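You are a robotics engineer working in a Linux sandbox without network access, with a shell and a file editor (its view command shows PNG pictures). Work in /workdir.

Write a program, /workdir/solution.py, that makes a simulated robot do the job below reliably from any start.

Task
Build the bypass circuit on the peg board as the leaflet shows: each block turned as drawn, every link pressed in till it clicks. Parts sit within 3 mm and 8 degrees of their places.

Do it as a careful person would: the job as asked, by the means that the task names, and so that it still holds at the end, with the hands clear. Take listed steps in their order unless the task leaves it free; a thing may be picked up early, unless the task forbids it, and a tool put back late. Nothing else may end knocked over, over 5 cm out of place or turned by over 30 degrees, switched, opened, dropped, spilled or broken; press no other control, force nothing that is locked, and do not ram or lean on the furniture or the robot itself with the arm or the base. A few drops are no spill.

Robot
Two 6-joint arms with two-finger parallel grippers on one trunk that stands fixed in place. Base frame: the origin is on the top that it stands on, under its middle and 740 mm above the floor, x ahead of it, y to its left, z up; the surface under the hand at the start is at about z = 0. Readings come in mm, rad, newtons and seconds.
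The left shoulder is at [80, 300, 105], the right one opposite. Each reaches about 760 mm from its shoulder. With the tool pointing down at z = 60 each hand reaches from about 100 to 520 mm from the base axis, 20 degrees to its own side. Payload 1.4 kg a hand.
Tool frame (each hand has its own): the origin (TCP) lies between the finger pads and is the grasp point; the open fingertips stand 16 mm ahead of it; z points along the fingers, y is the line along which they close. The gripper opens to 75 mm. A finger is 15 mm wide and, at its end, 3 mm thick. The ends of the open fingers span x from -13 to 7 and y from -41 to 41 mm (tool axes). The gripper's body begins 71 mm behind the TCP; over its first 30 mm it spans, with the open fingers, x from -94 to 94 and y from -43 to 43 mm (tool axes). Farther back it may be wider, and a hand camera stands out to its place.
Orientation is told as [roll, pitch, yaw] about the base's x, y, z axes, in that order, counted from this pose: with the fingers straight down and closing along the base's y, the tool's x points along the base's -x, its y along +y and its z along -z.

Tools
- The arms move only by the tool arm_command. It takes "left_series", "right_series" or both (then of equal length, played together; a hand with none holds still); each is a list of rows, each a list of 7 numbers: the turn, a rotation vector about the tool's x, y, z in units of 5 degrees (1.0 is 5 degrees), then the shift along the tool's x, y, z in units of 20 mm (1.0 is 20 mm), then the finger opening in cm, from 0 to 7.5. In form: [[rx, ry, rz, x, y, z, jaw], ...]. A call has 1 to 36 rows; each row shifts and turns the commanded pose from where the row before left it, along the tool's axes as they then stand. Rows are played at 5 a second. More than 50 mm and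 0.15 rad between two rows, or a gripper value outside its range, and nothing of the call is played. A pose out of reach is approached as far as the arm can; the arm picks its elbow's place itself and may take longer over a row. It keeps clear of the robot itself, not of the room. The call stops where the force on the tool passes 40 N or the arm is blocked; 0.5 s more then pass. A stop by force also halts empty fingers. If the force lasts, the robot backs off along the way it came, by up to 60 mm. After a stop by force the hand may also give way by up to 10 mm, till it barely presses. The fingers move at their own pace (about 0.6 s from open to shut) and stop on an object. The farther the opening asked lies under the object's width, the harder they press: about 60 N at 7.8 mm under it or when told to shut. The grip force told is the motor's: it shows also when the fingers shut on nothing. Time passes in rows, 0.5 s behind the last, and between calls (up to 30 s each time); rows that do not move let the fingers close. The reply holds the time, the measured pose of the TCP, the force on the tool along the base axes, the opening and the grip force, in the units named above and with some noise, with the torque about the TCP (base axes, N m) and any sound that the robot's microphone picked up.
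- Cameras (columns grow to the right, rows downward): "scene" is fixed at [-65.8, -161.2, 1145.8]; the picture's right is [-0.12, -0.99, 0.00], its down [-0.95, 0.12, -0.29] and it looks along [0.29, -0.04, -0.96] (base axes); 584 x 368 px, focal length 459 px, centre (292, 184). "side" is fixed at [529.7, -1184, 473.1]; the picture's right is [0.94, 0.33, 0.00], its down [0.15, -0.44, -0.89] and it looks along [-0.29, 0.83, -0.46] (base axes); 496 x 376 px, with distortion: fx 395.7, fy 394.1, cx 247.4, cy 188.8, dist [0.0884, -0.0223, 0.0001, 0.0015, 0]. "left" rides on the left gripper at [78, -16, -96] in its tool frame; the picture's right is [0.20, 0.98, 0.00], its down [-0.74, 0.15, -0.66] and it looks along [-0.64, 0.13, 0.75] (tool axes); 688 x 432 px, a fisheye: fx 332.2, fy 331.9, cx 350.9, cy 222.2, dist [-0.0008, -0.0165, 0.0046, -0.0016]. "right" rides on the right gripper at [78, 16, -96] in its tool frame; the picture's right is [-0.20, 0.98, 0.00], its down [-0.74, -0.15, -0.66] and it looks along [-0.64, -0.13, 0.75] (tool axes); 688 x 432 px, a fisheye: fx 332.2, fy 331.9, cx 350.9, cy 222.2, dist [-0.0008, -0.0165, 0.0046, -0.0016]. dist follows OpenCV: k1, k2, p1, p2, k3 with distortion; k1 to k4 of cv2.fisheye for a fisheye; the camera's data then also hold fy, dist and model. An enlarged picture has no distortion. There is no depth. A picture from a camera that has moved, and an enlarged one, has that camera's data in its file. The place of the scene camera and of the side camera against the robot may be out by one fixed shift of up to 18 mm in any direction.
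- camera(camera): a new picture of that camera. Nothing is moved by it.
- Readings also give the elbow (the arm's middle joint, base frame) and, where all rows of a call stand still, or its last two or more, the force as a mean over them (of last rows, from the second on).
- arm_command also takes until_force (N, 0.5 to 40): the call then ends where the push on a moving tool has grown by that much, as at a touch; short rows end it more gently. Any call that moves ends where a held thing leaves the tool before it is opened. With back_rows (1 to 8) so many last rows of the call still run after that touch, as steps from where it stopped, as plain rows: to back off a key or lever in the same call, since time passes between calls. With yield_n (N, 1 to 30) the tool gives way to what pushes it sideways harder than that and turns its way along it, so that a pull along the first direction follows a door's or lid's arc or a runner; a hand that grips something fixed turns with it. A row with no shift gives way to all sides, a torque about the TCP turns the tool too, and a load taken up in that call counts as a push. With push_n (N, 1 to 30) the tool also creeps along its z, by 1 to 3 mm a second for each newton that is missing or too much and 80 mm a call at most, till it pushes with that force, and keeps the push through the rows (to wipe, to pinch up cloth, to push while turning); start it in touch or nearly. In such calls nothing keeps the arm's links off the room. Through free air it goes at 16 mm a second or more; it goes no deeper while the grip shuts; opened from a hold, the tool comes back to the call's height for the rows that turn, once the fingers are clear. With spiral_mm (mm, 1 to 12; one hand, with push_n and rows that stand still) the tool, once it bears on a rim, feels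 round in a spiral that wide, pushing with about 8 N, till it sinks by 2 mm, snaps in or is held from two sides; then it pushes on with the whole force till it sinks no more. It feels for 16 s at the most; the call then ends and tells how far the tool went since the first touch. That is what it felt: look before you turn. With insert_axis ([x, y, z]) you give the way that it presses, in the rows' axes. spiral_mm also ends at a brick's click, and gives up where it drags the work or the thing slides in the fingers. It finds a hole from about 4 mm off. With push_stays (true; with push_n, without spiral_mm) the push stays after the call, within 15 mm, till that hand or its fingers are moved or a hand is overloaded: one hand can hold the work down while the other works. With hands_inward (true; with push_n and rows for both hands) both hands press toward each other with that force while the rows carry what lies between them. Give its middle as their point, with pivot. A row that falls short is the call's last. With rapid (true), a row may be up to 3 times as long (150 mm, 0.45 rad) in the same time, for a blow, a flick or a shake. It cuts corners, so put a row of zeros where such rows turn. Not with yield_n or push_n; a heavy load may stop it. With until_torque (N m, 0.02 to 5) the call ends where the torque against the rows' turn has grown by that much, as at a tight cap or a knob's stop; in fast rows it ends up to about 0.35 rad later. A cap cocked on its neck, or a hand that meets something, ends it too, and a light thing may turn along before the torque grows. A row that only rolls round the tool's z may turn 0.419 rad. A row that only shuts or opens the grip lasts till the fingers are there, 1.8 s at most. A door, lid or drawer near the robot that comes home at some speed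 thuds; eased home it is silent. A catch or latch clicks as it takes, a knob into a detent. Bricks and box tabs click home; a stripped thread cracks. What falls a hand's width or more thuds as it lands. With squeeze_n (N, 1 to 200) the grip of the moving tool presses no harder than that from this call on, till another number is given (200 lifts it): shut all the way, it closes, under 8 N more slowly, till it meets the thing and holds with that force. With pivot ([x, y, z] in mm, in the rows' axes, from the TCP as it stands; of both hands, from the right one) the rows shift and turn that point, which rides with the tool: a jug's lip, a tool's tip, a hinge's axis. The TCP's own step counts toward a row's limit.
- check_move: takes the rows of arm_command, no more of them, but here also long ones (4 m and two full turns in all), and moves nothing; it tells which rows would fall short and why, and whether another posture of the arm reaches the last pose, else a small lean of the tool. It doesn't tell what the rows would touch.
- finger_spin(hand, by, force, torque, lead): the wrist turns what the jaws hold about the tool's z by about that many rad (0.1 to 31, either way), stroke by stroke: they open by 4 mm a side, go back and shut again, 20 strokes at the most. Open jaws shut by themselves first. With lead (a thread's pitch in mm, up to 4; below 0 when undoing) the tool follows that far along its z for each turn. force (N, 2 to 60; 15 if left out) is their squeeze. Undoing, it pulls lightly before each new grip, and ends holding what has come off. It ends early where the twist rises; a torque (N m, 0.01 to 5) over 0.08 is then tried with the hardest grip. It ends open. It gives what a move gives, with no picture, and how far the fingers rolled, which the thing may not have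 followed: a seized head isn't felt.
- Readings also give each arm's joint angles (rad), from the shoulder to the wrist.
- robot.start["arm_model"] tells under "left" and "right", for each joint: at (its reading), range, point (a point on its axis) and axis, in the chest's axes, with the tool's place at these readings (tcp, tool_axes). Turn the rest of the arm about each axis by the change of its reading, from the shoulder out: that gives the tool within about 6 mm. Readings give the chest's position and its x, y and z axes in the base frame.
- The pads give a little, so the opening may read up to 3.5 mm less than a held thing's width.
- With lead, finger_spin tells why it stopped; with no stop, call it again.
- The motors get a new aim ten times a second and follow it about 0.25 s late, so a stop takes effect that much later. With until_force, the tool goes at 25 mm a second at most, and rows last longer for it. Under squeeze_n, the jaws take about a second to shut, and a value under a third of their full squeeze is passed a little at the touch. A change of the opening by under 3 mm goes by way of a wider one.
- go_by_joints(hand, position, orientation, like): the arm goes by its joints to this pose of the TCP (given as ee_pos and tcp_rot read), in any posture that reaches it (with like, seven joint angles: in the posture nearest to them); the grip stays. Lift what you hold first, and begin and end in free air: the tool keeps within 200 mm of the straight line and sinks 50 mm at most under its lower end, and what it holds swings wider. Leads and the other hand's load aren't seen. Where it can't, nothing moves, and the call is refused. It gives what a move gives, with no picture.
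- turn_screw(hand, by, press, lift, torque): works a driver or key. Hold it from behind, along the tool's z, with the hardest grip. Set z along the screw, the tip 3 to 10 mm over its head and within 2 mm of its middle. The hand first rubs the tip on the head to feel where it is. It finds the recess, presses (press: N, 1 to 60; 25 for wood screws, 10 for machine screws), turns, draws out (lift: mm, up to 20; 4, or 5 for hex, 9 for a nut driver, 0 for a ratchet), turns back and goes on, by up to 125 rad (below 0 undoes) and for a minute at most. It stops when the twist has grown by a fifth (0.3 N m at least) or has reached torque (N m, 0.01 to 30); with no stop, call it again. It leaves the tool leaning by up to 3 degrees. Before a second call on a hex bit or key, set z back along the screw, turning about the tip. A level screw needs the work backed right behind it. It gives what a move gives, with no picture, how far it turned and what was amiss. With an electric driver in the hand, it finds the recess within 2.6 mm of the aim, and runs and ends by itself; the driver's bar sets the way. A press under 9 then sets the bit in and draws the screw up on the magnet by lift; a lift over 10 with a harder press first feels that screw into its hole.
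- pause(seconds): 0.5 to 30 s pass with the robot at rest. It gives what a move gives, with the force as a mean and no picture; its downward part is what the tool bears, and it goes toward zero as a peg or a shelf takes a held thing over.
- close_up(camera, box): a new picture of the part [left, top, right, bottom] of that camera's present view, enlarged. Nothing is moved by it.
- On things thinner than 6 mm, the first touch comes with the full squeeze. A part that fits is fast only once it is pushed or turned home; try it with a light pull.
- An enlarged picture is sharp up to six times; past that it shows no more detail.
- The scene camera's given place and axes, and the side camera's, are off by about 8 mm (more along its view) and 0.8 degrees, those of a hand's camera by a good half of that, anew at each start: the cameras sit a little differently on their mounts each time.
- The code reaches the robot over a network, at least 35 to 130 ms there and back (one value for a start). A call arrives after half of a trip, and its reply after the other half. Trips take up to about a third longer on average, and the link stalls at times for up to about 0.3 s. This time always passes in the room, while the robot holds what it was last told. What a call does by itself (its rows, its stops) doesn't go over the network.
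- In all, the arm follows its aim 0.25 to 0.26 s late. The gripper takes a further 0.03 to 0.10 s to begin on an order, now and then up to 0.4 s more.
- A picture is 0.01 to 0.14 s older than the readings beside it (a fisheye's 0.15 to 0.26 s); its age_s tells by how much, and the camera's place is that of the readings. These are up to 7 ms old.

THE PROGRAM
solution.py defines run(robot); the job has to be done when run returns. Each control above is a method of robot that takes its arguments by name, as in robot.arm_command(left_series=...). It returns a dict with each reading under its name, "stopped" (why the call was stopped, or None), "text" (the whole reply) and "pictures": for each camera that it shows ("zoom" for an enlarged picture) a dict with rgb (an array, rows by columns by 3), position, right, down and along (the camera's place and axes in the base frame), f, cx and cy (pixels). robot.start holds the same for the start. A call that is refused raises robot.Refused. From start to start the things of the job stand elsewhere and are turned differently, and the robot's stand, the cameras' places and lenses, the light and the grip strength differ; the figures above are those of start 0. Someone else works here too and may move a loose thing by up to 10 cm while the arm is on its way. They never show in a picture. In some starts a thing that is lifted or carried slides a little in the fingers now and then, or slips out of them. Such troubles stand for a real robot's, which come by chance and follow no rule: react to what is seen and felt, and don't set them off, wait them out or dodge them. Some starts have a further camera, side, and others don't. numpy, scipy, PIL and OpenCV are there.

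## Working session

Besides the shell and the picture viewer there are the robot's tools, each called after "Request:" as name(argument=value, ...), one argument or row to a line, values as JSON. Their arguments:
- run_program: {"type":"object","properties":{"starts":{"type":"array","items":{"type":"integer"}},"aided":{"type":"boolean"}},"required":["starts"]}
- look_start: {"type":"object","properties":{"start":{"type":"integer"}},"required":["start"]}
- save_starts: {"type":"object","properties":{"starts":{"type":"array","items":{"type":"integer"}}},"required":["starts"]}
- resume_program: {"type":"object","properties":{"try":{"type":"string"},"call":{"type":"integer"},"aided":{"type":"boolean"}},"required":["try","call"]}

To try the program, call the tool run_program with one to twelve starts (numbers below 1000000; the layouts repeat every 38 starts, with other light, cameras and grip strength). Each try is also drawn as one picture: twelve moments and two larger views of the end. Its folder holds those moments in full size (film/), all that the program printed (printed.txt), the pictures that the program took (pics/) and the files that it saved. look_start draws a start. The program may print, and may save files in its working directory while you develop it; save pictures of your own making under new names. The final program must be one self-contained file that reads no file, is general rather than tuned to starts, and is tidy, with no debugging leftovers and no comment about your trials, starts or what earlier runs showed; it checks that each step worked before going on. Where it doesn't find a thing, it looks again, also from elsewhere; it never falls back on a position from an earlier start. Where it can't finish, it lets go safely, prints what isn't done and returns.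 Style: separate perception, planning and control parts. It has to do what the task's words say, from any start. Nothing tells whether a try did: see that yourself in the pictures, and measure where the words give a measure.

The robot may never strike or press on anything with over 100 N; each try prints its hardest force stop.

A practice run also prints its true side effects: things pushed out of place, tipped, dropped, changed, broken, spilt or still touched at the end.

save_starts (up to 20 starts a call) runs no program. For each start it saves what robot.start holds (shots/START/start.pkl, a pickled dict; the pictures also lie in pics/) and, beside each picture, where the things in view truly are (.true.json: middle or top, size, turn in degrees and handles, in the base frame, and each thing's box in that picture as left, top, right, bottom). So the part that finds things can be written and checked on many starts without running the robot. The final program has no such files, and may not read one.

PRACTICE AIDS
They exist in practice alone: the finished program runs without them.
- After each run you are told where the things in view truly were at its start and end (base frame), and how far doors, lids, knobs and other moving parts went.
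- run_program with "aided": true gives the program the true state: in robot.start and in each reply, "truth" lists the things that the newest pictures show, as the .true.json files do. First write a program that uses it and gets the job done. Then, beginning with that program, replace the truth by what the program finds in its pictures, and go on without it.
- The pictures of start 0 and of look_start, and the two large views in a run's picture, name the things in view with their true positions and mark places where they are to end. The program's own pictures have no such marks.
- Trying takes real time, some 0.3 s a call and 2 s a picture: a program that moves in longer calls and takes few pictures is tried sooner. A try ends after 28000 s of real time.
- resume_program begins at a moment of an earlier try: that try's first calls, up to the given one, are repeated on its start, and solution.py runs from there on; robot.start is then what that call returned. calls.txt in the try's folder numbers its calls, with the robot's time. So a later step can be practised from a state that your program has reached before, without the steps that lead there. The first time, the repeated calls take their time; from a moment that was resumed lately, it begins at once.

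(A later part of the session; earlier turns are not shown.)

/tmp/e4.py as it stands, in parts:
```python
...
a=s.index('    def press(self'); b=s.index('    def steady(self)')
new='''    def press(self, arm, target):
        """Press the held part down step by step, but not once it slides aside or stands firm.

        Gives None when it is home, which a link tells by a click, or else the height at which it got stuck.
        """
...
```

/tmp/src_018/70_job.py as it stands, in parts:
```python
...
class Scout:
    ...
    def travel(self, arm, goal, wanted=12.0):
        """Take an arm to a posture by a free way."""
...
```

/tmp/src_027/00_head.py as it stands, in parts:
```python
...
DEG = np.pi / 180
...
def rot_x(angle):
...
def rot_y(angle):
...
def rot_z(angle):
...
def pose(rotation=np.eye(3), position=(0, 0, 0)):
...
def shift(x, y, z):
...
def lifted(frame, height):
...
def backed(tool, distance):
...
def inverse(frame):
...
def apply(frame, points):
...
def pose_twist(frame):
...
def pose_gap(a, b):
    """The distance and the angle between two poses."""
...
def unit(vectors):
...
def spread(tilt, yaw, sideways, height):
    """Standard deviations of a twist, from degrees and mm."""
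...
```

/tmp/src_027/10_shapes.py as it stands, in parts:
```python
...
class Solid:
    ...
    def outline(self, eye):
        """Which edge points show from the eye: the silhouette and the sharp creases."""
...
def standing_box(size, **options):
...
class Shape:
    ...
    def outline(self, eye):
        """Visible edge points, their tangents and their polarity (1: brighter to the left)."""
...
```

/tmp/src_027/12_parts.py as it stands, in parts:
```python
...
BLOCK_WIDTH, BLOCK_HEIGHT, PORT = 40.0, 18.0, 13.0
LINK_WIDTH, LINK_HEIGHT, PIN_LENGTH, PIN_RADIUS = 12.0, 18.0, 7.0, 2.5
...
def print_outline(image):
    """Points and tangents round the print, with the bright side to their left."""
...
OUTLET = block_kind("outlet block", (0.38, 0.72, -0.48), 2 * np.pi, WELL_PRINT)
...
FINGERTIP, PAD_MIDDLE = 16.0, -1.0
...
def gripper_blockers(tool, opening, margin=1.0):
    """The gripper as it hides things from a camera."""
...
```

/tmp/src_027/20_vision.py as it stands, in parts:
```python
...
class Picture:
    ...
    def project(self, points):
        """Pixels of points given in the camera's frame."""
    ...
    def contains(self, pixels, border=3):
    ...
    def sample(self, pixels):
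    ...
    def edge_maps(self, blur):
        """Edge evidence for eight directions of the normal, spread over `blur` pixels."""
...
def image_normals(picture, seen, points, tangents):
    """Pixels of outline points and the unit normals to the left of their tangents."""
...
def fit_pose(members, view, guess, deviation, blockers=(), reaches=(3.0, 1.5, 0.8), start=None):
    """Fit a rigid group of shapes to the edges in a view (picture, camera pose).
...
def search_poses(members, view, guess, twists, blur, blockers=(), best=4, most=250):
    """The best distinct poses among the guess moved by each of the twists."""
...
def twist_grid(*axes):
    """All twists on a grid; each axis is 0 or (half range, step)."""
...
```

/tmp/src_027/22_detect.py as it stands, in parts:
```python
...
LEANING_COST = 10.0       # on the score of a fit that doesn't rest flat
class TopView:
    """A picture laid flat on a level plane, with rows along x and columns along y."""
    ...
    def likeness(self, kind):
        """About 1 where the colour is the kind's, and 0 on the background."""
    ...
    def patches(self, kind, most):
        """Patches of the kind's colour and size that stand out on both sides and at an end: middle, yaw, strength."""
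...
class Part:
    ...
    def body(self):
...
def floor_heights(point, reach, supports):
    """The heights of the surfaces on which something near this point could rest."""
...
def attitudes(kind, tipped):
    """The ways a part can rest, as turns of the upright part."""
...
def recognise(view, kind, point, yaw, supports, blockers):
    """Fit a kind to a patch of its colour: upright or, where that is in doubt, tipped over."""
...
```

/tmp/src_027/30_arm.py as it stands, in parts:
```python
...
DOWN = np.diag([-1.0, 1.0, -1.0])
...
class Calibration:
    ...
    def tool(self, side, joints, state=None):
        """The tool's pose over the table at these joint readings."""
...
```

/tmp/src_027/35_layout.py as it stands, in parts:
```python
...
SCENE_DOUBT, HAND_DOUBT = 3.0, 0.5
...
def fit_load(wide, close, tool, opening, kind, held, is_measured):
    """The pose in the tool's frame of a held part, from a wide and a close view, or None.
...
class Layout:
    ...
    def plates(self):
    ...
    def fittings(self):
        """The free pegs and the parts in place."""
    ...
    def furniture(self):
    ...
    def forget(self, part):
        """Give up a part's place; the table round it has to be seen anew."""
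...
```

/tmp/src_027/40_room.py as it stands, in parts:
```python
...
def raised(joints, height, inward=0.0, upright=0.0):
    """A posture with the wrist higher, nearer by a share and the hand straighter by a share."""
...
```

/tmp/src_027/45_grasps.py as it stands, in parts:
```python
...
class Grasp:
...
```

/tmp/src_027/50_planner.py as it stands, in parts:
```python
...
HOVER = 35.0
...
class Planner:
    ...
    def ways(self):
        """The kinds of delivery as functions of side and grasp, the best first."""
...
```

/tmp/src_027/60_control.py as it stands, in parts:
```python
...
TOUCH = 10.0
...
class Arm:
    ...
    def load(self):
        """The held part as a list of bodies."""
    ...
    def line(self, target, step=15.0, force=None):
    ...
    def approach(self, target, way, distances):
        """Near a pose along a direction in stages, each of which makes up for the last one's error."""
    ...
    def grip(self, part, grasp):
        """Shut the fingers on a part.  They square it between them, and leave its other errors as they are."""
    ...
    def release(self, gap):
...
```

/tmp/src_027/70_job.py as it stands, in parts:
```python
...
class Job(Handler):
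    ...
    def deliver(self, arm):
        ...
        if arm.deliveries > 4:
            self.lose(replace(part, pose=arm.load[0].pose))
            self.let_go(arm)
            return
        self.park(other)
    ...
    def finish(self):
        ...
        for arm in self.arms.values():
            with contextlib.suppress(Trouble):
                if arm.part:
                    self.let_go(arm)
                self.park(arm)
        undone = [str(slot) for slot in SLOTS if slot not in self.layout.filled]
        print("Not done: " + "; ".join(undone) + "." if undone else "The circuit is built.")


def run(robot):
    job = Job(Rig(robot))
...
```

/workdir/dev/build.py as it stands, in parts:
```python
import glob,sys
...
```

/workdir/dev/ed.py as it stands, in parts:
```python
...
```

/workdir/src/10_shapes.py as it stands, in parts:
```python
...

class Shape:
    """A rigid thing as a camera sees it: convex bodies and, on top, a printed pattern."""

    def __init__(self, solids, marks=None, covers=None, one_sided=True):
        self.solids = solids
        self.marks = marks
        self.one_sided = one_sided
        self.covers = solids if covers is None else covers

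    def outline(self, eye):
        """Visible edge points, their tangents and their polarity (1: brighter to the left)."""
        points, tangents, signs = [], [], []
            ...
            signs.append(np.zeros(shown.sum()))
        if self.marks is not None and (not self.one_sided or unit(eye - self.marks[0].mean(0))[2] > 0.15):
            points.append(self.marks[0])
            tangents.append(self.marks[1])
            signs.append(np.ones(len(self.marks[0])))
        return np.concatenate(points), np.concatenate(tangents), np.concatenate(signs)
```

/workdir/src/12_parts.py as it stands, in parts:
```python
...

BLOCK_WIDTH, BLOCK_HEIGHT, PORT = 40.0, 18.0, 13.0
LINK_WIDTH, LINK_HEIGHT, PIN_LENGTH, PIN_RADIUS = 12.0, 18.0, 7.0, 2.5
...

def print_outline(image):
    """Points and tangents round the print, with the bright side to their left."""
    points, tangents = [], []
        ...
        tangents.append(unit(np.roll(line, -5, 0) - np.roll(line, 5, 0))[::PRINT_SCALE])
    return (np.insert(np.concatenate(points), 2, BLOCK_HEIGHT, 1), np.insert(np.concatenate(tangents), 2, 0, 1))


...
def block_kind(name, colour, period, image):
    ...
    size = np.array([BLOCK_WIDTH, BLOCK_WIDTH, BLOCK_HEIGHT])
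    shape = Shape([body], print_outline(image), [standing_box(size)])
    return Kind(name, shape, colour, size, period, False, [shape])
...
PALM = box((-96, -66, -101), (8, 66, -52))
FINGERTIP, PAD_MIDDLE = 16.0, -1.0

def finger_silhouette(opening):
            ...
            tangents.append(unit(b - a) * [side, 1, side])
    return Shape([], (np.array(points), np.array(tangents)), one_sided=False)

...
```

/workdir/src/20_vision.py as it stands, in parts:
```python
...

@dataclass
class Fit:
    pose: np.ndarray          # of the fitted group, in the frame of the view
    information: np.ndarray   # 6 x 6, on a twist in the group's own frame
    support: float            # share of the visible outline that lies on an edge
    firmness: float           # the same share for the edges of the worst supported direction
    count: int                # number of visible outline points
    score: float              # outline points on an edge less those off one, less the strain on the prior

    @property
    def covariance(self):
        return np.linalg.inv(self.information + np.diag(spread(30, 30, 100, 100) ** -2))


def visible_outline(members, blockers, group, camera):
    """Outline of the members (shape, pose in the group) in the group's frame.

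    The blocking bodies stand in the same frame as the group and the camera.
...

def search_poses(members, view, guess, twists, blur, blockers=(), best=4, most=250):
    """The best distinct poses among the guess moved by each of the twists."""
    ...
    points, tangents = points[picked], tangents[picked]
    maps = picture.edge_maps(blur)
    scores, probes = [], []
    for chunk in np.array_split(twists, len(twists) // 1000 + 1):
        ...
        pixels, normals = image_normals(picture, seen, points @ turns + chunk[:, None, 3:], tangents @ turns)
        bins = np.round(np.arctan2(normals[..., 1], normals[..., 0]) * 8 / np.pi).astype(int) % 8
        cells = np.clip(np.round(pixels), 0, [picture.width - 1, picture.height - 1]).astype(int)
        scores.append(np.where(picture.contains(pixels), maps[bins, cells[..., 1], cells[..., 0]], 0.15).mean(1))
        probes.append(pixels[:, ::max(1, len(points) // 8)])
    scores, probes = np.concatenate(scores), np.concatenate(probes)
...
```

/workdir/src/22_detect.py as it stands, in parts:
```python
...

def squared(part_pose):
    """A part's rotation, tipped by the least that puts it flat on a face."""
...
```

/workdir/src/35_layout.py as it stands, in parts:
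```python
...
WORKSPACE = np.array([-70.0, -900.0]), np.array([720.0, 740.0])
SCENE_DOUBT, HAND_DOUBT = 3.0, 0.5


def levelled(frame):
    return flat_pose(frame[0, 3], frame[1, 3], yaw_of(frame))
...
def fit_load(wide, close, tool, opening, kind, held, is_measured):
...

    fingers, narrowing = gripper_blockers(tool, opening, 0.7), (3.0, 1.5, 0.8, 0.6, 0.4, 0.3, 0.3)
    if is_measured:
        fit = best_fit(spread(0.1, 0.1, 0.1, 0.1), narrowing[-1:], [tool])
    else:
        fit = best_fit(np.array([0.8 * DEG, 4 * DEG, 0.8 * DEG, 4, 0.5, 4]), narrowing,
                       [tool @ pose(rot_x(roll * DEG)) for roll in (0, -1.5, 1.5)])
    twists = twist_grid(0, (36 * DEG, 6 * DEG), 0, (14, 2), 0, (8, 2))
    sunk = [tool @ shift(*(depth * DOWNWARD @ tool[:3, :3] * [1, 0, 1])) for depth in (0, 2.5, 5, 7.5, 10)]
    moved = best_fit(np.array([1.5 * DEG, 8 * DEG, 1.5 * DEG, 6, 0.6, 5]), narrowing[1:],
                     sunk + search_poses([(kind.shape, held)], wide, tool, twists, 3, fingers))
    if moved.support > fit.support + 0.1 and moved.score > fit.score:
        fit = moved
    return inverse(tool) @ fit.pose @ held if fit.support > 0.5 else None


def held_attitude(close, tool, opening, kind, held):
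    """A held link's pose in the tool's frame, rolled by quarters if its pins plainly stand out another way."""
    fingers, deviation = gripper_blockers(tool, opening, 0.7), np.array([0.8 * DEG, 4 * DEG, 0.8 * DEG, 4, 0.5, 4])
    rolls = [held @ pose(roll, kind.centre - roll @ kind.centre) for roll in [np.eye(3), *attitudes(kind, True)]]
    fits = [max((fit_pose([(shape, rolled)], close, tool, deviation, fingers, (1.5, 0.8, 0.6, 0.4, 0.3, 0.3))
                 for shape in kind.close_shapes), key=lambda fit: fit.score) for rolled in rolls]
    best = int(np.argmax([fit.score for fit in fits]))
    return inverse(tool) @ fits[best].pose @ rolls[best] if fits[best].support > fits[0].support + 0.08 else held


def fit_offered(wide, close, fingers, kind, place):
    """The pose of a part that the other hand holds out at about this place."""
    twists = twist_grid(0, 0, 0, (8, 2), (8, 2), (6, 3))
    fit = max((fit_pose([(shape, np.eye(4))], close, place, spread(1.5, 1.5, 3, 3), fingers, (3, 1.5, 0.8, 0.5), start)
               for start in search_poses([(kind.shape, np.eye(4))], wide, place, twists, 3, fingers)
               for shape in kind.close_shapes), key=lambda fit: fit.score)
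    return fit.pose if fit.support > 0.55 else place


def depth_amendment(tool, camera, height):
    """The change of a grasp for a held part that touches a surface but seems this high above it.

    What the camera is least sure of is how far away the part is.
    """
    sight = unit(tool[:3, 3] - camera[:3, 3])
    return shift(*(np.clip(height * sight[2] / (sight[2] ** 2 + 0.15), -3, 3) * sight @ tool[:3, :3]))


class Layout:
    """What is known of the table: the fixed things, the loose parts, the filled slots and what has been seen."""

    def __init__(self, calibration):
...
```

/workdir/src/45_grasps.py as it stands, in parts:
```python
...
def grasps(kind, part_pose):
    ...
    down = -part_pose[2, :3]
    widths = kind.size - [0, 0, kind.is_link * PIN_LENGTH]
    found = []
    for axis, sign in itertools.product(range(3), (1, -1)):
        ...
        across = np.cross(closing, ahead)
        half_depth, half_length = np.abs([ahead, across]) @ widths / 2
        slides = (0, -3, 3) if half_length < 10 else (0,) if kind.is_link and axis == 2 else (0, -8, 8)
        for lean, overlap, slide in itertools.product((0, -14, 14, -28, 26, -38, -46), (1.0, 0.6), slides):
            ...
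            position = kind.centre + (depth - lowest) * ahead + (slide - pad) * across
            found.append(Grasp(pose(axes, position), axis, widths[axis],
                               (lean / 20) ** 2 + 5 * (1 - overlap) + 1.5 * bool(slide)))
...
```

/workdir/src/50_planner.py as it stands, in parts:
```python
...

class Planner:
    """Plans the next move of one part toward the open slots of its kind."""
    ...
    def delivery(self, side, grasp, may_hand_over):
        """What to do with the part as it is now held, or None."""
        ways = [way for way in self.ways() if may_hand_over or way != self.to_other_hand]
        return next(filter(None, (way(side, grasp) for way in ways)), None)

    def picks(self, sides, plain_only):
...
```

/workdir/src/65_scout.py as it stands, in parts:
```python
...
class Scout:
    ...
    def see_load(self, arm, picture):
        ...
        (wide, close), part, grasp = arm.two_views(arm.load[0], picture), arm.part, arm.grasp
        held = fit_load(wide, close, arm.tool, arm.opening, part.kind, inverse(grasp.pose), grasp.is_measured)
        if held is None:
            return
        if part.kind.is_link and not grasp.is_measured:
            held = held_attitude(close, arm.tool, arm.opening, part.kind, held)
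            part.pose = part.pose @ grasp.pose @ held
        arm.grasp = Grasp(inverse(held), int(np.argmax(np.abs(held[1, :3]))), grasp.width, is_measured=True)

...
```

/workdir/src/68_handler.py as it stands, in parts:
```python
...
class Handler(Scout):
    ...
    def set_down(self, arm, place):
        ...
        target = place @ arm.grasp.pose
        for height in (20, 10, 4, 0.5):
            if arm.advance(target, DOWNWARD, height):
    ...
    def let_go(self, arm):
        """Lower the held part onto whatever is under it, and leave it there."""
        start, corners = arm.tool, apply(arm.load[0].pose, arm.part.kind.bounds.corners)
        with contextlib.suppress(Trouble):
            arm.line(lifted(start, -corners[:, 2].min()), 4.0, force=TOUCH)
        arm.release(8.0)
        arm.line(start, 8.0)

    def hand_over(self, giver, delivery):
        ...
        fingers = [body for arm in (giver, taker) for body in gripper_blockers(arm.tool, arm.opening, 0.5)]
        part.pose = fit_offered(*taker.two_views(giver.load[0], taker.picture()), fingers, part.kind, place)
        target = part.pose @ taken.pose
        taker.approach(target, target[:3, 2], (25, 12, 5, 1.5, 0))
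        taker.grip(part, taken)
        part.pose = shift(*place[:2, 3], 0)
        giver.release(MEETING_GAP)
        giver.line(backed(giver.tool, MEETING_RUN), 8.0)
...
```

```bash
cd /workdir/dev; export OMP_NUM_THREADS=1; cat > /tmp/e1.py <<'EOF'
from ed import sub
# D, F
sub('35','''    if moved.support > fit.support + 0.1 and moved.score > fit.score:
        fit = moved
    return inverse(tool) @ fit.pose @ held if fit.support > 0.5 else None


def held_attitude(close, tool, opening, kind, held):
    """A held link's pose in the tool's frame, rolled by quarters if its pins plainly stand out another way."""
    fingers, deviation = gripper_blockers(tool, opening, 0.7), np.array([0.8 * DEG, 4 * DEG, 0.8 * DEG, 4, 0.5, 4])
    rolls = [held @ pose(roll, kind.centre - roll @ kind.centre) for roll in [np.eye(3), *attitudes(kind, True)]]
    fits = [max((fit_pose([(shape, rolled)], close, tool, deviation, fingers, (1.5, 0.8, 0.6, 0.4, 0.3, 0.3))
                 for shape in kind.close_shapes), key=lambda fit: fit.score) for rolled in rolls]
    best = int(np.argmax([fit.score for fit in fits]))
    return inverse(tool) @ fits[best].pose @ rolls[best] if fits[best].support > fits[0].support + 0.08 else held


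def fit_offered(wide, close, fingers, kind, place):
    """The pose of a part that the other hand holds out at about this place."""
    twists = twist_grid(0, 0, 0, (8, 2), (8, 2), (6, 3))
    fit = max((fit_pose([(shape, np.eye(4))], close, place, spread(1.5, 1.5, 3, 3), fingers, (3, 1.5, 0.8, 0.5), start)
               for start in search_poses([(kind.shape, np.eye(4))], wide, place, twists, 3, fingers)
               for shape in kind.close_shapes), key=lambda fit: fit.score)
    return fit.pose if fit.support > 0.55 else place
''','''    if moved.support > fit.support + 0.1 and moved.score > fit.score:
        fit = moved
    if fit.support <= 0.5:
        return None
    seen = inverse(tool) @ fit.pose @ held
    distance, angle = pose_gap(held @ shift(*kind.centre), seen @ shift(*kind.centre))
    is_end_on = kind.is_link and abs(held[1, 0]) > 0.7      # then the camera judges its depth and roll poorly
    return held if is_end_on and distance < 6.5 and angle < 9 * DEG else seen


def held_attitude(close, tool, opening, kind, held):
    """A held part's pose in the tool's frame, turned by quarters if its pins, print or width plainly say so."""
    fingers = gripper_blockers(tool, opening, 0.7)
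    turns = [np.eye(3), *attitudes(kind, True)] if kind.is_link else attitudes(kind, False)
    options = [held @ pose(rotation, kind.centre - rotation @ kind.centre) for rotation in turns]
    fits = [max((fit_pose([(shape, option)], close, tool, GRASP_DOUBT, fingers, NARROWING)
                 for shape in kind.close_shapes), key=lambda fit: fit.score) for option in options]
    widths = np.array([kind.widths[np.argmax(np.abs(option[1, :3]))] for option in options])
    belief = np.array([fit.support for fit in fits]) - 0.15 * (np.abs(widths - PAD_GIVE - opening) > 0.7)
    best = int(np.argmax([(2 * share - 1) * fit.count for share, fit in zip(belief, fits)]))
    return options[best] if belief[best] > belief[0] + 0.08 else held


def fit_offered(wide, close, fingers, kind, place):
    """The pose of a part that the other hand holds out at about this place."""
    def best_fit(reaches, starts):
        return max((fit_pose([(shape, np.eye(4))], close, place, spread(2, 2, 4, 4), fingers, reaches, start)
                    for shape in kind.close_shapes for start in starts), key=lambda fit: fit.score)

    twists = twist_grid(0, 0, 0, (8, 2), (8, 2), (6, 3))
    first = best_fit((3, 1.5, 0.8, 0.5), search_poses([(kind.shape, np.eye(4))], wide, place, twists, 3, fingers)).pose
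    sights = unit(apply(first, kind.centre + np.outer((-0.5, 0.5), kind.size * (1, 0, 0))) - close[1][:3, 3])
    slid = [shift(*depth * sight) @ first for sight in sights for depth in (-8, -4, 4, 8, 12)]
    fit = best_fit((0.8, 0.6, 0.5, 0.5), [first, *slid])
    return fit.pose if fit.support > 0.55 else place
''')
sub('35','''    fingers, narrowing = gripper_blockers(tool, opening, 0.7), (3.0, 1.5, 0.8, 0.6, 0.4, 0.3, 0.3)
    if is_measured:
        fit = best_fit(spread(0.1, 0.1, 0.1, 0.1), narrowing[-1:], [tool])
    else:
        fit = best_fit(np.array([0.8 * DEG, 4 * DEG, 0.8 * DEG, 4, 0.5, 4]), narrowing,
                       [tool @ pose(rot_x(roll * DEG)) for roll in (0, -1.5, 1.5)])
''','''    fingers = gripper_blockers(tool, opening, 0.7)
    if is_measured:
        fit = best_fit(spread(0.1, 0.1, 0.1, 0.1), NARROWING[-1:], [tool])
    else:
        fit = best_fit(GRASP_DOUBT, NARROWING, [tool @ pose(rot_x(roll * DEG)) for roll in (0, -1.5, 1.5)])
''')
sub('35','6, 0.6, 5]), narrowing[1:],','6, 0.6, 5]), NARROWING[1:],')
sub('35','''SCENE_DOUBT, HAND_DOUBT = 3.0, 0.5
''','''SCENE_DOUBT, HAND_DOUBT = 3.0, 0.5
GRASP_DOUBT = np.array([0.8 * DEG, 4 * DEG, 0.8 * DEG, 4, 0.5, 4])      # of a twist in the tool's frame
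NARROWING = (3.0, 1.5, 0.8, 0.6, 0.4, 0.3, 0.3)
''')
sub('12','FINGERTIP, PAD_MIDDLE = 16.0, -1.0','FINGERTIP, PAD_GIVE = 16.0, 1.1')
sub('12','''    @property
    def centre(self):
        """The middle of its body."""''','''    @property
    def widths(self):
        """The size of its body, without pins."""
        return self.size - [0, 0, self.is_link * PIN_LENGTH]

    @property
    def centre(self):
        """The middle of its body."""''')
sub('65','''        held = fit_load(wide, close, arm.tool, arm.opening, part.kind, inverse(grasp.pose), grasp.is_measured)
        if held is None:
            return
        if part.kind.is_link and not grasp.is_measured:
            held = held_attitude(close, arm.tool, arm.opening, part.kind, held)
            part.pose = part.pose @ grasp.pose @ held
''','''        held = inverse(grasp.pose)
        if not grasp.is_measured:
            held = held_attitude(close, arm.tool, arm.opening, part.kind, held)
        if (held := fit_load(wide, close, arm.tool, arm.opening, part.kind, held, grasp.is_measured)) is None:
            return
        if not grasp.is_measured:
            part.pose = part.pose @ grasp.pose @ held
''')
# I
sub('45','''    widths = kind.size - [0, 0, kind.is_link * PIN_LENGTH]
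''','')
sub('45','''        half_depth, half_length = np.abs([ahead, across]) @ widths / 2
''','''        half_depth, half_length = 0.5 / np.max(np.abs([ahead, across]) / kind.widths, 1)
''')
sub('45','Grasp(pose(axes, position), axis, widths[axis],','Grasp(pose(axes, position), axis, kind.widths[axis],')
# E
sub('68','for height in (20, 10, 4, 0.5):','for height in (20, 10, 4, -1.0):')
# G, H
sub('68','''        part.pose = fit_offered(*taker.two_views(giver.load[0], taker.picture()), fingers, part.kind, place)
        target = part.pose @ taken.pose
        taker.approach(target, target[:3, 2], (25, 12, 5, 1.5, 0))
        taker.grip(part, taken)
        part.pose = shift(*place[:2, 3], 0)
''','''        offered = fit_offered(*taker.two_views(giver.load[0], taker.picture()), fingers, part.kind, place)
        target = offered @ taken.pose @ shift(0, 0, 3.5 * (giver.deliveries > 1))
        taker.approach(target, target[:3, 2], (25, 12, 5, 1.5, 0))
        taker.grip(replace(part, pose=offered), taken)
        taker.part.pose = shift(*place[:2, 3], 0)
''')
sub('68','''        start, corners = arm.tool, apply(arm.load[0].pose, arm.part.kind.bounds.corners)
        with contextlib.suppress(Trouble):
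            arm.line(lifted(start, -corners[:, 2].min()), 4.0, force=TOUCH)
        arm.release(8.0)
        arm.line(start, 8.0)
''','''        with contextlib.suppress(Trouble):
            if arm.tool[2, 2] > -0.85:
                self.travel(arm, raised(arm.joints, 130, 0.4, 1.0))
            height = apply(arm.load[0].pose, arm.part.kind.bounds.corners)[:, 2].min()
            arm.line(lifted(arm.tool, -height), 4.0, force=TOUCH)
        self.lose(replace(arm.part, pose=arm.load[0].pose))
        arm.release(8.0)
        arm.line(backed(arm.tool, HOVER), 8.0)
''')
sub('70','''            self.lose(replace(part, pose=arm.load[0].pose))
            self.let_go(arm)
''','''            self.let_go(arm)
''')
sub('50','''class Planner:''','''def hanging(kind, grasp):
    """The part as a hand that points straight down holds it, with it or the fingertips on the table."""
    part_pose = pose(DOWN) @ inverse(grasp.pose)
    return lifted(part_pose, max(FINGERTIP, -apply(part_pose, kind.bounds.corners)[:, 2].min()))


class Planner:''')
sub('50','''        ways = [way for way in self.ways() if may_hand_over or way != self.to_other_hand]
''','''        ways = [way for way in self.ways() if may_hand_over or way != self.to_other_hand]
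        ways.append(functools.partial(self.onto_table, rest=hanging(self.kind, grasp), onward=False))
''')
EOF
python3 /tmp/e1.py && echo ok; grep -n "def lose" -A4 ../src/70_job.py
```

```text
44:    def lose(self, part):
45-        """Forget a part that isn't where it should be, and look for it round there."""
46-        self.layout.forget(part)
47-        self.chores.append(functools.partial(self.inspect, part.centre, part.kind))
48-Traceback (most recent call last):
  File "/tmp/e1.py", line 1, in <module>
    from ed import sub
ModuleNotFoundError: No module named 'ed'
```

```bash
cd /workdir/dev; export OMP_NUM_THREADS=1 PYTHONPATH=/workdir/dev; python3 /tmp/e1.py && cat > /tmp/e2.py <<'EOF'
from ed import sub
sub('70','''    def __init__(self, rig):
        super().__init__(rig)
        self.chores = collections.deque()   # looks to take as soon as the hands are free

''','')
sub('70','''    def lose(self, part):
        """Forget a part that isn't where it should be, and look for it round there."""
        self.layout.forget(part)
        self.chores.append(functools.partial(self.inspect, part.centre, part.kind))

''','')
sub('65','''        self.scene_camera = None
''','''        self.scene_camera = None
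        self.chores = collections.deque()   # looks to take as soon as the hands are free
''')
sub('65','''    def look_further(self''','''    def lose(self, part):
        """Forget a part that isn't where it should be, and look for it round there."""
        self.layout.forget(part)
        self.chores.append(functools.partial(self.inspect, part.centre, part.kind))

    def look_further(self''')
EOF
python3 /tmp/e2.py; cat > t3.py <<'EOF'
import os,re,time
from rl import *
np.set_printoptions(precision=2,suppress=True,linewidth=200)
def tw(T): return pose_twist(T)*[57.3,57.3,57.3,1,1,1]
import env
def ha(close, tool, opening, kind, held):
    fingers = gripper_blockers(tool, opening, 0.7)
    turns = [np.eye(3), *attitudes(kind, True)] if kind.is_link else attitudes(kind, False)
    options = [held @ pose(rotation, kind.centre - rotation @ kind.centre) for rotation in turns]
    fits = [max((fit_pose([(shape, option)], close, tool, GRASP_DOUBT, fingers, NARROWING)
                 for shape in kind.close_shapes), key=lambda fit: fit.score) for option in options]
    widths = np.array([kind.widths[np.argmax(np.abs(option[1, :3]))] for option in options])
    wrong=(np.abs(widths - PAD_GIVE - opening) > 0.7)
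    belief = np.array([fit.support for fit in fits]) - 0.15 * wrong
    best = int(np.argmax([(2 * share - 1) * fit.count for share, fit in zip(belief, fits)]))
    return best,np.array([fit.support for fit in fits]),wrong,belief,[f.count for f in fits]
N=0; S={}
for d in sorted(glob.glob('/workdir/runs/02[5-7]*')):
    if not os.path.exists(d+'/log.pkl'): continue
    r=Run(d[14:])
    for e in r.get('load'):
        _,n,cam,kn,fit,prior,m=e; k=NAME[kn]; mm=r.meta[n]; tool,op=mm[5],mm[6]
        if m or n+1 not in r.meta: continue
        close=(r.pic(n+1),cam); held=inverse(tool)@prior; N+=1
        b,s,w,be,c=ha(close,tool,op,k,held); S.setdefault(k.is_link,[]).append(s[0])
        if b or (w[0] and k.is_link): print(d[14:],n,kn[:5],op,b,s,w*1,c,'OVERRIDE' if be[b]>be[0]+.08 else '')
print(N,{k:np.percentile(v,[1,5,25,50]) for k,v in S.items()})
EOF
time python3 t3.py
```

```text
Traceback (most recent call last):
  File "/workdir/dev/t3.py", line 2, in <module>
    from rl import *
  File "/workdir/dev/rl.py", line 1, in <module>
    from data import *
  File "/workdir/dev/data.py", line 1, in <module>
    from env import *
  File "/workdir/dev/env.py", line 2, in <module>
    import build; build.load(globals())
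                  ~~~~~~~~~~^^^^^^^^^^^
  File "/workdir/dev/build.py", line 4, in load
    for f in sorted(glob.glob('/workdir/src/*.py')): exec(compile(open(f).read(),f,'exec'),g)
                                                     ~~~~^^^^^^^^^^^^^^^^^^^^^^^^^^^^^^^^^^^^
  File "/workdir/src/00_head.py", line 12, in <module>
    import cv2
ModuleNotFoundError: No module named 'cv2'

real	0m0.065s
user	0m0.056s
sys	0m0.008s
```

```bash
cd /workdir/dev; export OMP_NUM_THREADS=1; time python3 t3.py
```

```text
025_start1 586 short 11.0 3 [0.61 0.58 0.49 0.81] [0 1 0 1] [104, 138, 125, 119] 
025_start1 826 short 44.9 1 [0.87 0.92 0.77 0.85] [0 0 0 0] [260, 277, 300, 281] 
025_start4 563 short 11.0 1 [0.9  0.9  0.62 0.86] [0 1 0 1] [72, 132, 89, 141] 
025_start5 431 coil  38.8 1 [0.16 0.17] [0 0] [341, 343] 
026_start6 184 outle 39.4 2 [0.23 0.17 0.27 0.21] [0 0 0 0] [208, 208, 210, 208] 
027_start40 770 long  10.6 1 [0.72 0.9  0.79 0.66] [0 0 0 0] [183, 186, 199, 187] OVERRIDE
027_start40 836 short 44.9 3 [0.61 0.79 0.54 0.82] [0 0 0 0] [283, 280, 323, 278] OVERRIDE
027_start41 280 outle 39.5 3 [0.82 0.82 0.82 0.82] [0 0 0 0] [102, 102, 102, 102] 
027_start41 381 outle 39.5 3 [1. 1. 1. 1.] [0 0 0 0] [105, 105, 105, 105] 
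027_start41 404 outle 39.3 2 [0.51 0.51 0.96 0.51] [0 0 0 0] [211, 211, 211, 211] OVERRIDE
027_start43 732 short 44.8 2 [0.84 0.82 0.9  0.76] [0 0 0 0] [218, 205, 189, 218] 
027_start43 792 long  9.9 2 [0.83 0.68 0.93 0.6 ] [0 1 0 1] [188, 138, 185, 167] OVERRIDE
027_start46 402 elbow 39.6 3 [1. 1. 1. 1.] [1 1 1 1] [98, 98, 98, 98] 
027_start46 890 short 44.9 1 [0.81 0.98 0.79 0.85] [0 0 0 0] [280, 246, 281, 286] OVERRIDE
027_start49 533 short 10.9 1 [0.76 0.94 0.74 0.75] [1 0 1 0] [238, 118, 236, 150] OVERRIDE
027_start49 557 short 44.9 1 [0.85 0.9  0.76 0.76] [0 0 0 0] [202, 202, 222, 216] 
027_start53 315 elbow 38.6 1 [0.14 0.2  0.2  0.12] [0 0 0 0] [221, 221, 222, 222] 
027_start53 787 long  9.8 2 [0.83 0.77 0.96 0.62] [0 1 0 1] [179, 136, 180, 177] OVERRIDE
027_start53 963 long  56.9 3 [0.82 0.76 0.83 0.85] [0 0 0 0] [272, 268, 248, 252] 
427 {False: array([0.16, 0.85, 0.94, 0.96]), True: array([0.61, 0.81, 0.89, 0.93])}
real	0m43.717s
user	0m43.291s
sys	0m0.276s
```

```bash
cd /workdir/dev; export OMP_NUM_THREADS=1; grep -A1 ROLLED ../runs/027_*/out.txt | grep -v '^--' | cut -c1-170 | head -30; cat > t4.py <<'EOF'
from rl import *
ims=[]
for rn,n in (('027_start40',770),('027_start40',836),('027_start43',792),('027_start46',890),('027_start49',533),('027_start53',787),('025_start1',586),('025_start4',563)):
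    r=Run(rn); e=r.get('load',n)[0]; k=NAME[e[3]]; p=r.pic(n+1); mm=r.meta[n]
    im=overlay(p,e[2],[(k.shape,np.eye(4))],e[5],gripper_blockers(mm[5],mm[6],.7))
    ims.append(label(cv2.resize(im,(330,330),interpolation=cv2.INTER_AREA),f'{rn[4:]} {n} {mm[6]}'))
sheet(ims,4)
EOF
python3 t4.py
```

```text
../runs/027_start40/out.txt: 771 1140   ROLLED [90.5 -0.   0.2 -2.4 12.9 13. ]
../runs/027_start40/out.txt- 773 1149  SETDOWN [ 210. -390.    0.] up
../runs/027_start43/out.txt: 793 1380   ROLLED [179.4  -0.1   0.   -0.1   0.   25. ]
../runs/027_start43/out.txt- 793 1380  HANDOVER [330.   0. 140.]
../runs/027_start46/out.txt: 891 1458   ROLLED [91.9  0.3  0.2 -0.8 21.9 10.7]
../runs/027_start46/out.txt- 892 1463  SETDOWN [ 190. -330.    0.] up
../runs/027_start53/out.txt: 788 1274   ROLLED [-179.9    0.    -0.3   -0.2   -0.1   25.1]
../runs/027_start53/out.txt- 788 1274  HANDOVER [330.   0. 140.]
```

View /tmp/o.png

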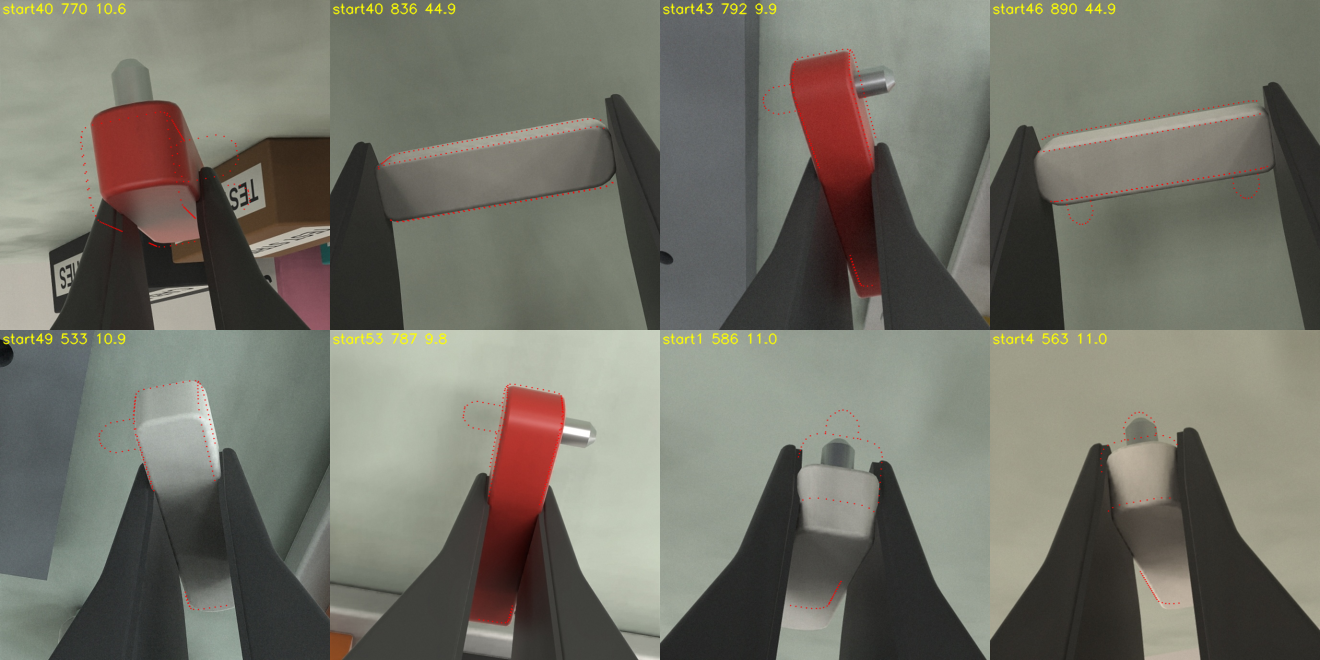

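```bash
cd /workdir/dev; export OMP_NUM_THREADS=1; python3 - <<'EOF'
from ed import sub
sub('35','if belief[best] > belief[0] + 0.08 else held','if belief[best] > max(0.87, belief[0] + 0.08) else held')
EOF
S=300 python3 show.py 027_start41 169 172 195 271 348 351 369 372; python3 - <<'EOF'
from rl import *
r=Run('027_start41')
last=None
for e in r.get('truth'):
    for t in e[2]:
        if t['name']=='outlet block':
            s=(np.round(t['centre']).tolist(),round(t['yaw']),round(t.get('tilt',0)))
            if s!=last: print(e[1],s); last=s
EOF
```

```text
2 ([436.0, 438.0, 9.0], 149, 0)
161 ([439.0, 440.0, 40.0], 149, 0)
169 ([427.0, 398.0, 19.0], 128, 38)
280 ([429.0, 399.0, 52.0], 127, 38)
285 ([273.0, -6.0, 136.0], -8, 76)
291 ([272.0, -6.0, 135.0], -8, 76)
307 ([268.0, -7.0, 136.0], -18, 77)
311 ([272.0, -5.0, 137.0], -19, 78)
317 ([272.0, -5.0, 137.0], -19, 79)
333 ([270.0, -6.0, 137.0], -21, 79)
348 ([297.0, -50.0, 32.0], -100, 90)
381 ([290.0, -53.0, 64.0], -139, 90)
385 ([265.0, 6.0, 143.0], 43, 51)
419 ([267.0, -6.0, 18.0], 78, 29)
```

View /tmp/o.png

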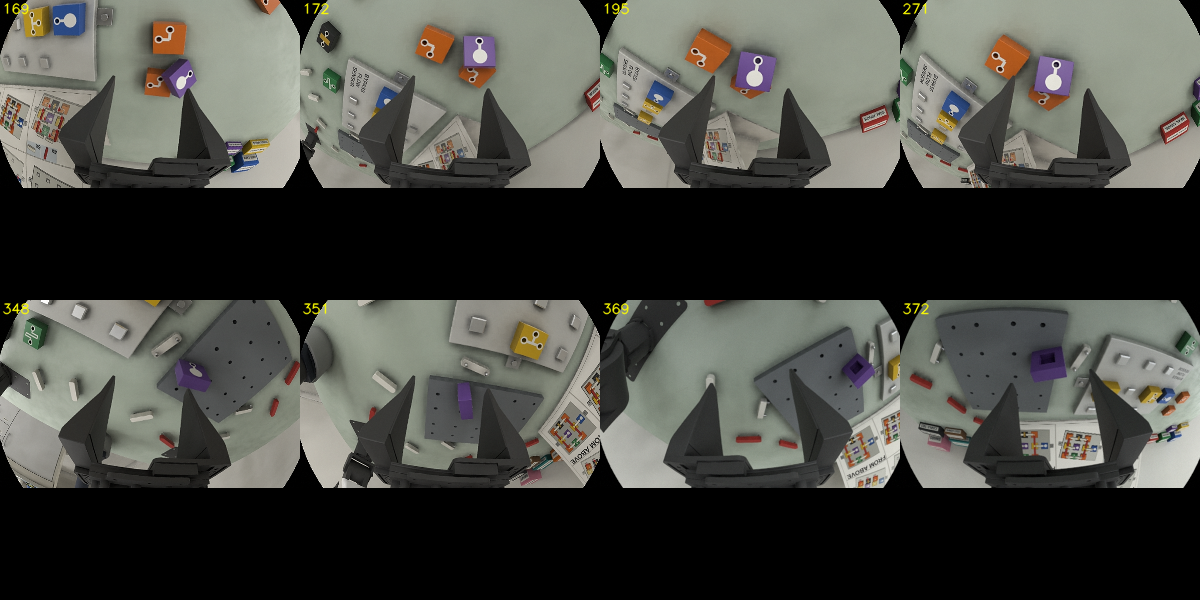

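```bash
cd /workdir/dev; export OMP_NUM_THREADS=1; cat > t4.py <<'EOF'
from rl import *
ims=[]
for rn,n in (('027_start46',402),('027_start41',381),('027_start41',280)):
    r=Run(rn); e=r.get('load',n)[0]; k=NAME[e[3]]; p=r.pic(n+1); mm=r.meta[n]
    T=e[4]; 
    for z in (0,18):
        x,y=np.meshgrid(np.arange(-25,25,.15),np.arange(-25,25,.15)); P=np.dstack([x,y,x*0+z])
        if (apply(inverse(T),e[2][:3,3])[2]>9)!=(z>9): continue
        im=p.sample(p.project(apply(inverse(e[2])@T,P)))[...,::-1].clip(0,255).astype(np.uint8).copy()
        for v in (-20,-10,10,20):
            u=int((v+25)/.15); im[::6,u]=(0,255,255); im[u,::6]=(0,255,255)
        ims.append(label(im,f'{rn[4:]} {n} z{z}'))
sheet(ims,4)
EOF
python3 t4.py
```

```text
(no output)
```

View /tmp/o.png

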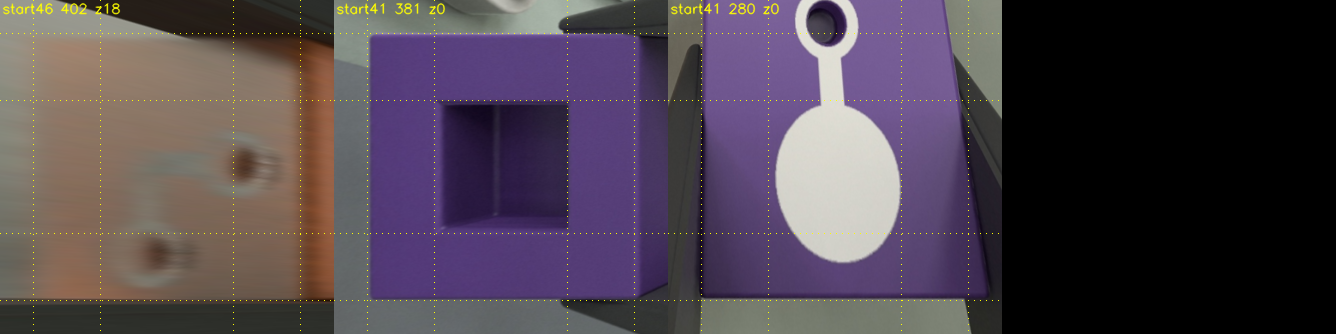

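```bash
cd /workdir/dev; export OMP_NUM_THREADS=1; python3 - <<'EOF'
from ed import sub
sub('10','''class Shape:
    """A rigid thing as a camera sees it: convex bodies and, on top, a printed pattern."""

    def __init__(self, solids, marks=None, covers=None, one_sided=True):
        self.solids = solids
        self.marks = marks
        self.one_sided = one_sided
''','''@dataclass
class Marks:
    """Lines on a surface."""
    points: np.ndarray
    tangents: np.ndarray
    polarity: int = 1         # 1 if they are brighter to the left, 0 if that varies
    facing: int = 0           # 1 if they show only from above, -1 if only from below


class Shape:
    """A rigid thing as a camera sees it: convex bodies and the marks on them."""

    def __init__(self, solids, marks=(), covers=None):
        self.solids = solids
        self.marks = marks
''')
sub('10','''        """Visible edge points, their tangents and their polarity (1: brighter to the left)."""''','''        """Visible edge points, their tangents and their polarity."""''')
sub('10','''        if self.marks is not None and (not self.one_sided or unit(eye - self.marks[0].mean(0))[2] > 0.15):
            points.append(self.marks[0])
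            tangents.append(self.marks[1])
            signs.append(np.ones(len(self.marks[0])))
''','''        for marks in self.marks:
            if not marks.facing or marks.facing * unit(eye - marks.points[0] * (0, 0, 1))[2] > 0.15:
                points.append(marks.points)
                tangents.append(marks.tangents)
                signs.append(np.full(len(marks.points), marks.polarity))
''')
sub('12','''def print_outline(image):
    """Points and tangents round the print, with the bright side to their left."""''','''def print_outline(image):
    """The lines round the print."""''')
sub('12','''    return (np.insert(np.concatenate(points), 2, BLOCK_HEIGHT, 1), np.insert(np.concatenate(tangents), 2, 0, 1))
''','''    return Marks(np.insert(np.concatenate(points), 2, BLOCK_HEIGHT, 1), np.insert(np.concatenate(tangents), 2, 0, 1),
                 facing=1)


def socket_outline():
    """The rim of the hole in a block's underside."""
    lines = np.array([np.array([(along, SOCKET_WIDTH / 2, 0), (1, 0, 0)]) @ rot_z(quarter * np.pi / 2)
                      for quarter in range(4) for along in np.linspace(-8, 8, 12)])
    return Marks(lines[:, 0], lines[:, 1], polarity=0, facing=-1)
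''')
sub('12','BLOCK_WIDTH, BLOCK_HEIGHT, PORT = 40.0, 18.0, 13.0','BLOCK_WIDTH, BLOCK_HEIGHT, SOCKET_WIDTH, PORT = 40.0, 18.0, 18.8, 13.0')
sub('12','Shape([body], print_outline(image), [standing_box(size)])','Shape([body], [print_outline(image), socket_outline()], [standing_box(size)])')
sub('12','Shape([], (np.array(points), np.array(tangents)), one_sided=False)','Shape([], [Marks(np.array(points), np.array(tangents))])')
sub('20','''def search_poses(''','''def edge_evidence(picture, pixels, normals, blur):
    """How well outlines (their points along the last axis but one) lie on the picture's edges."""
    bins = np.round(np.arctan2(normals[..., 1], normals[..., 0]) * 8 / np.pi).astype(int) % 8
    cells = np.clip(np.round(pixels), 0, [picture.width - 1, picture.height - 1]).astype(int)
    return np.where(picture.contains(pixels), picture.edge_maps(blur)[bins, cells[..., 1], cells[..., 0]], 0.15).mean(-1)


def search_poses(''')
sub('20','''    maps = picture.edge_maps(blur)
''','')
sub('20','''        bins = np.round(np.arctan2(normals[..., 1], normals[..., 0]) * 8 / np.pi).astype(int) % 8
        cells = np.clip(np.round(pixels), 0, [picture.width - 1, picture.height - 1]).astype(int)
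        scores.append(np.where(picture.contains(pixels), maps[bins, cells[..., 1], cells[..., 0]], 0.15).mean(1))
''','''        scores.append(edge_evidence(picture, pixels, normals, blur))
''')
sub('22','''def squared(''','''def leanings(kind, yaw):
    """The ways a part can lean on something, as turns of the upright part."""
    if kind.is_link:
        return [rot_z(yaw + swing * DEG) @ rot_y(pitch * DEG) @ rot_x(roll * DEG) for swing, pitch, roll
                in itertools.product((-12, 0, 12), range(-48, 49, 12), range(0, 360, 45))]
    return [rot_z(swing * DEG) @ rot_x(tilt * DEG) @ spin for swing, tilt in itertools.product(
        range(0, 360, 15), range(15, 166, 15)) for spin in attitudes(kind, False)[:1 if tilt > 140 else 4]]


def identify_leaning(view, kind, point, yaw, supports, blockers):
    """The best fit of a kind to a patch of its colour, over all the ways it could lean."""
    picture, camera = view
    eye, floors = camera[:3, 3], floor_heights(point, kind.size[0] / 2, supports)
    height = (floors.min() + floors.max()) / 2 + (10 if kind.is_link else 17)
    middle = eye + (point - eye) * (eye[2] - height) / (eye[2] - point[2])
    aside = twist_grid(0, 0, 0, (10, 2.5), (10, 2.5), 0)[:, 3:] @ camera[:3, :3].T
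    shifts = picture.project(apply(inverse(camera), middle + aside)) - picture.project(apply(inverse(camera), middle))
    options = []
    for rotation in leanings(kind, yaw):
        place = pose(rotation, middle - rotation @ kind.centre)
        points, tangents, _ = kind.shape.outline(apply(inverse(place), eye))
        pixels, normals = image_normals(picture, inverse(camera) @ place, points[::3], tangents[::3])
        evidence = edge_evidence(picture, pixels + shifts[:, None], normals, 4)
        options.append(((evidence.max() - 0.3) * len(points) ** 0.5, middle + aside[evidence.argmax()], rotation))
    fits = []
    for _, centre, rotation in sorted(options, key=lambda option: -option[0])[:10]:
        attitude = pose(rotation, -rotation @ kind.centre)
        fit = fit_pose([(kind.shape, attitude)], view, shift(*centre), spread(10, 10, 10, 7), blockers, (4, 3, 1.5, 0.8))
        fits.append(replace(fit, pose=fit.pose @ attitude, score=fit.score - 2 * LEANING_COST))
    return max(fits, key=lambda fit: fit.score)


def squared(''')
EOF
cat > t5.py <<'EOF'
from rl import *
import time
r=Run('027_start41'); ims=[]
TR={e[1]:e[2] for e in r.get('truth')}
for e in r.get('before'):
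    _,n,cam,low,high,snap,doubt=e
    if n<169 or n>440: continue
    tn=[k for k in TR if k<=n][-1]; t=[t for t in TR[tn] if t['name']=='outlet block']
    if not t: continue
    t=t[0]; L=restore(snap); p=r.pic(n); view=(p,cam); screens=r.robot(n)+L.furniture()+L.fittings()
    c=np.array(t['centre'])
    if not(np.all(low<c[:2]) and np.all(c[:2]<high)): continue
    if doubt==3: low,high=c[:2]-150,c[:2]+150
    top=TopView(view,low,high,16.,screens); sup=L.plates()+L.fittings(); bl=screens+L.plates()
    for point,yaw,st in top.patches(OUTLET,1):
        f0=recognise(view,OUTLET,point,yaw,sup,bl); t0=time.time(); f=identify_leaning(view,OUTLET,point,yaw,sup,bl); dt=time.time()-t0
        print(n,'st%.2f'%st,'flat %.2f %.0f'%(f0.support,f0.score),att(f0.pose),'| lean %.2f %.0f'%(f.support,f.score),'tilt %.0f/%.0f'%(np.degrees(np.arccos(f.pose[2,2])),t['tilt']),apply(f.pose,OUTLET.centre)-c,'%.1fs'%dt)
        ims.append(label(cv2.resize(crop(p,cam,OUTLET,f.pose,60,2,bl=bl),(200,200)),str(n)))
sheet(ims[:24],8)
EOF
python3 t5.py
```

```text
169 st0.21 flat 0.24 -92 up | lean 0.55 -4 tilt 61/38 [-4.74 11.23 -0.49] 0.6s
191 st0.27 flat 0.60 47 up | lean 0.89 174 tilt 38/38 [-7.54  0.45 -2.03] 0.5s
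195 st0.26 flat 0.53 11 up | lean 0.97 186 tilt 43/38 [-6.48 -1.87 -0.39] 0.6s
203 st0.27 flat 0.28 -112 up | lean 0.95 198 tilt 38/38 [-7.46 -1.12  0.09] 0.6s
215 st0.39 flat 0.38 -26 up | lean 0.88 31 tilt 36/38 [-8.93  0.18 -2.27] 0.6s
247 st0.42 flat 0.50 -11 up | lean 0.64 20 tilt 14/38 [187.71 235.88   1.09] 0.6s
267 st0.27 flat 0.62 55 up | lean 0.90 176 tilt 38/38 [-7.57  0.5  -2.81] 0.4s
348 st0.47 flat 0.20 -95 up | lean 0.93 189 tilt 90/90 [-6.76 -1.87  0.04] 0.6s
351 st0.36 flat 0.14 -159 up | lean 0.99 109 tilt 90/90 [-7.56 -2.57 -1.12] 0.6s
369 st0.68 flat 0.38 -62 up | lean 0.98 122 tilt 90/90 [-7.85  1.11 -2.32] 0.6s
372 st0.74 flat 0.94 136 lie | lean 0.94 120 tilt 89/90 [-8.44 -1.57 -0.95] 0.6s
422 st0.48 flat 0.35 -78 up | lean 0.89 172 tilt 29/29 [-8.43 -2.83 -1.04] 0.6s
425 st0.34 flat 0.47 -17 up | lean 0.95 201 tilt 27/29 [-5.51 -1.39 -0.95] 0.6s
```

```bash
cd /workdir/dev; export OMP_NUM_THREADS=1; cat > t4.py <<'EOF'
from rl import *
r=Run('027_start41'); a=[];b=[]
for n in (169,172,195,271,215,348,351,419):
    e=r.get('before',n)
    if not e: continue
    _,n,cam,low,high,snap,doubt=e[0]; L=restore(snap); p=r.pic(n); screens=r.robot(n)+L.furniture()+L.fittings()
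    c=np.array([420,398]) if n<300 else np.array([290,-52]) if n<400 else np.array([260,-7])
    if doubt==3: low,high=c-150,c+150
    top=TopView((p,cam),low,high,16.,screens); i,j=((c-low)/2).astype(int)
    cut=lambda im:cv2.resize(cv2.getRectSubPix(im.astype(np.float32),(50,50),(float(j),float(i))),(170,170),interpolation=0)
    a.append(label(cut(top.rgb)[...,::-1].astype(np.uint8).copy(),str(n))); b.append(np.dstack([cut(top.likeness(OUTLET)*190).astype(np.uint8)]*3))
sheet(a+b,len(a))
EOF
python3 t4.py
```

```text
(no output)
```

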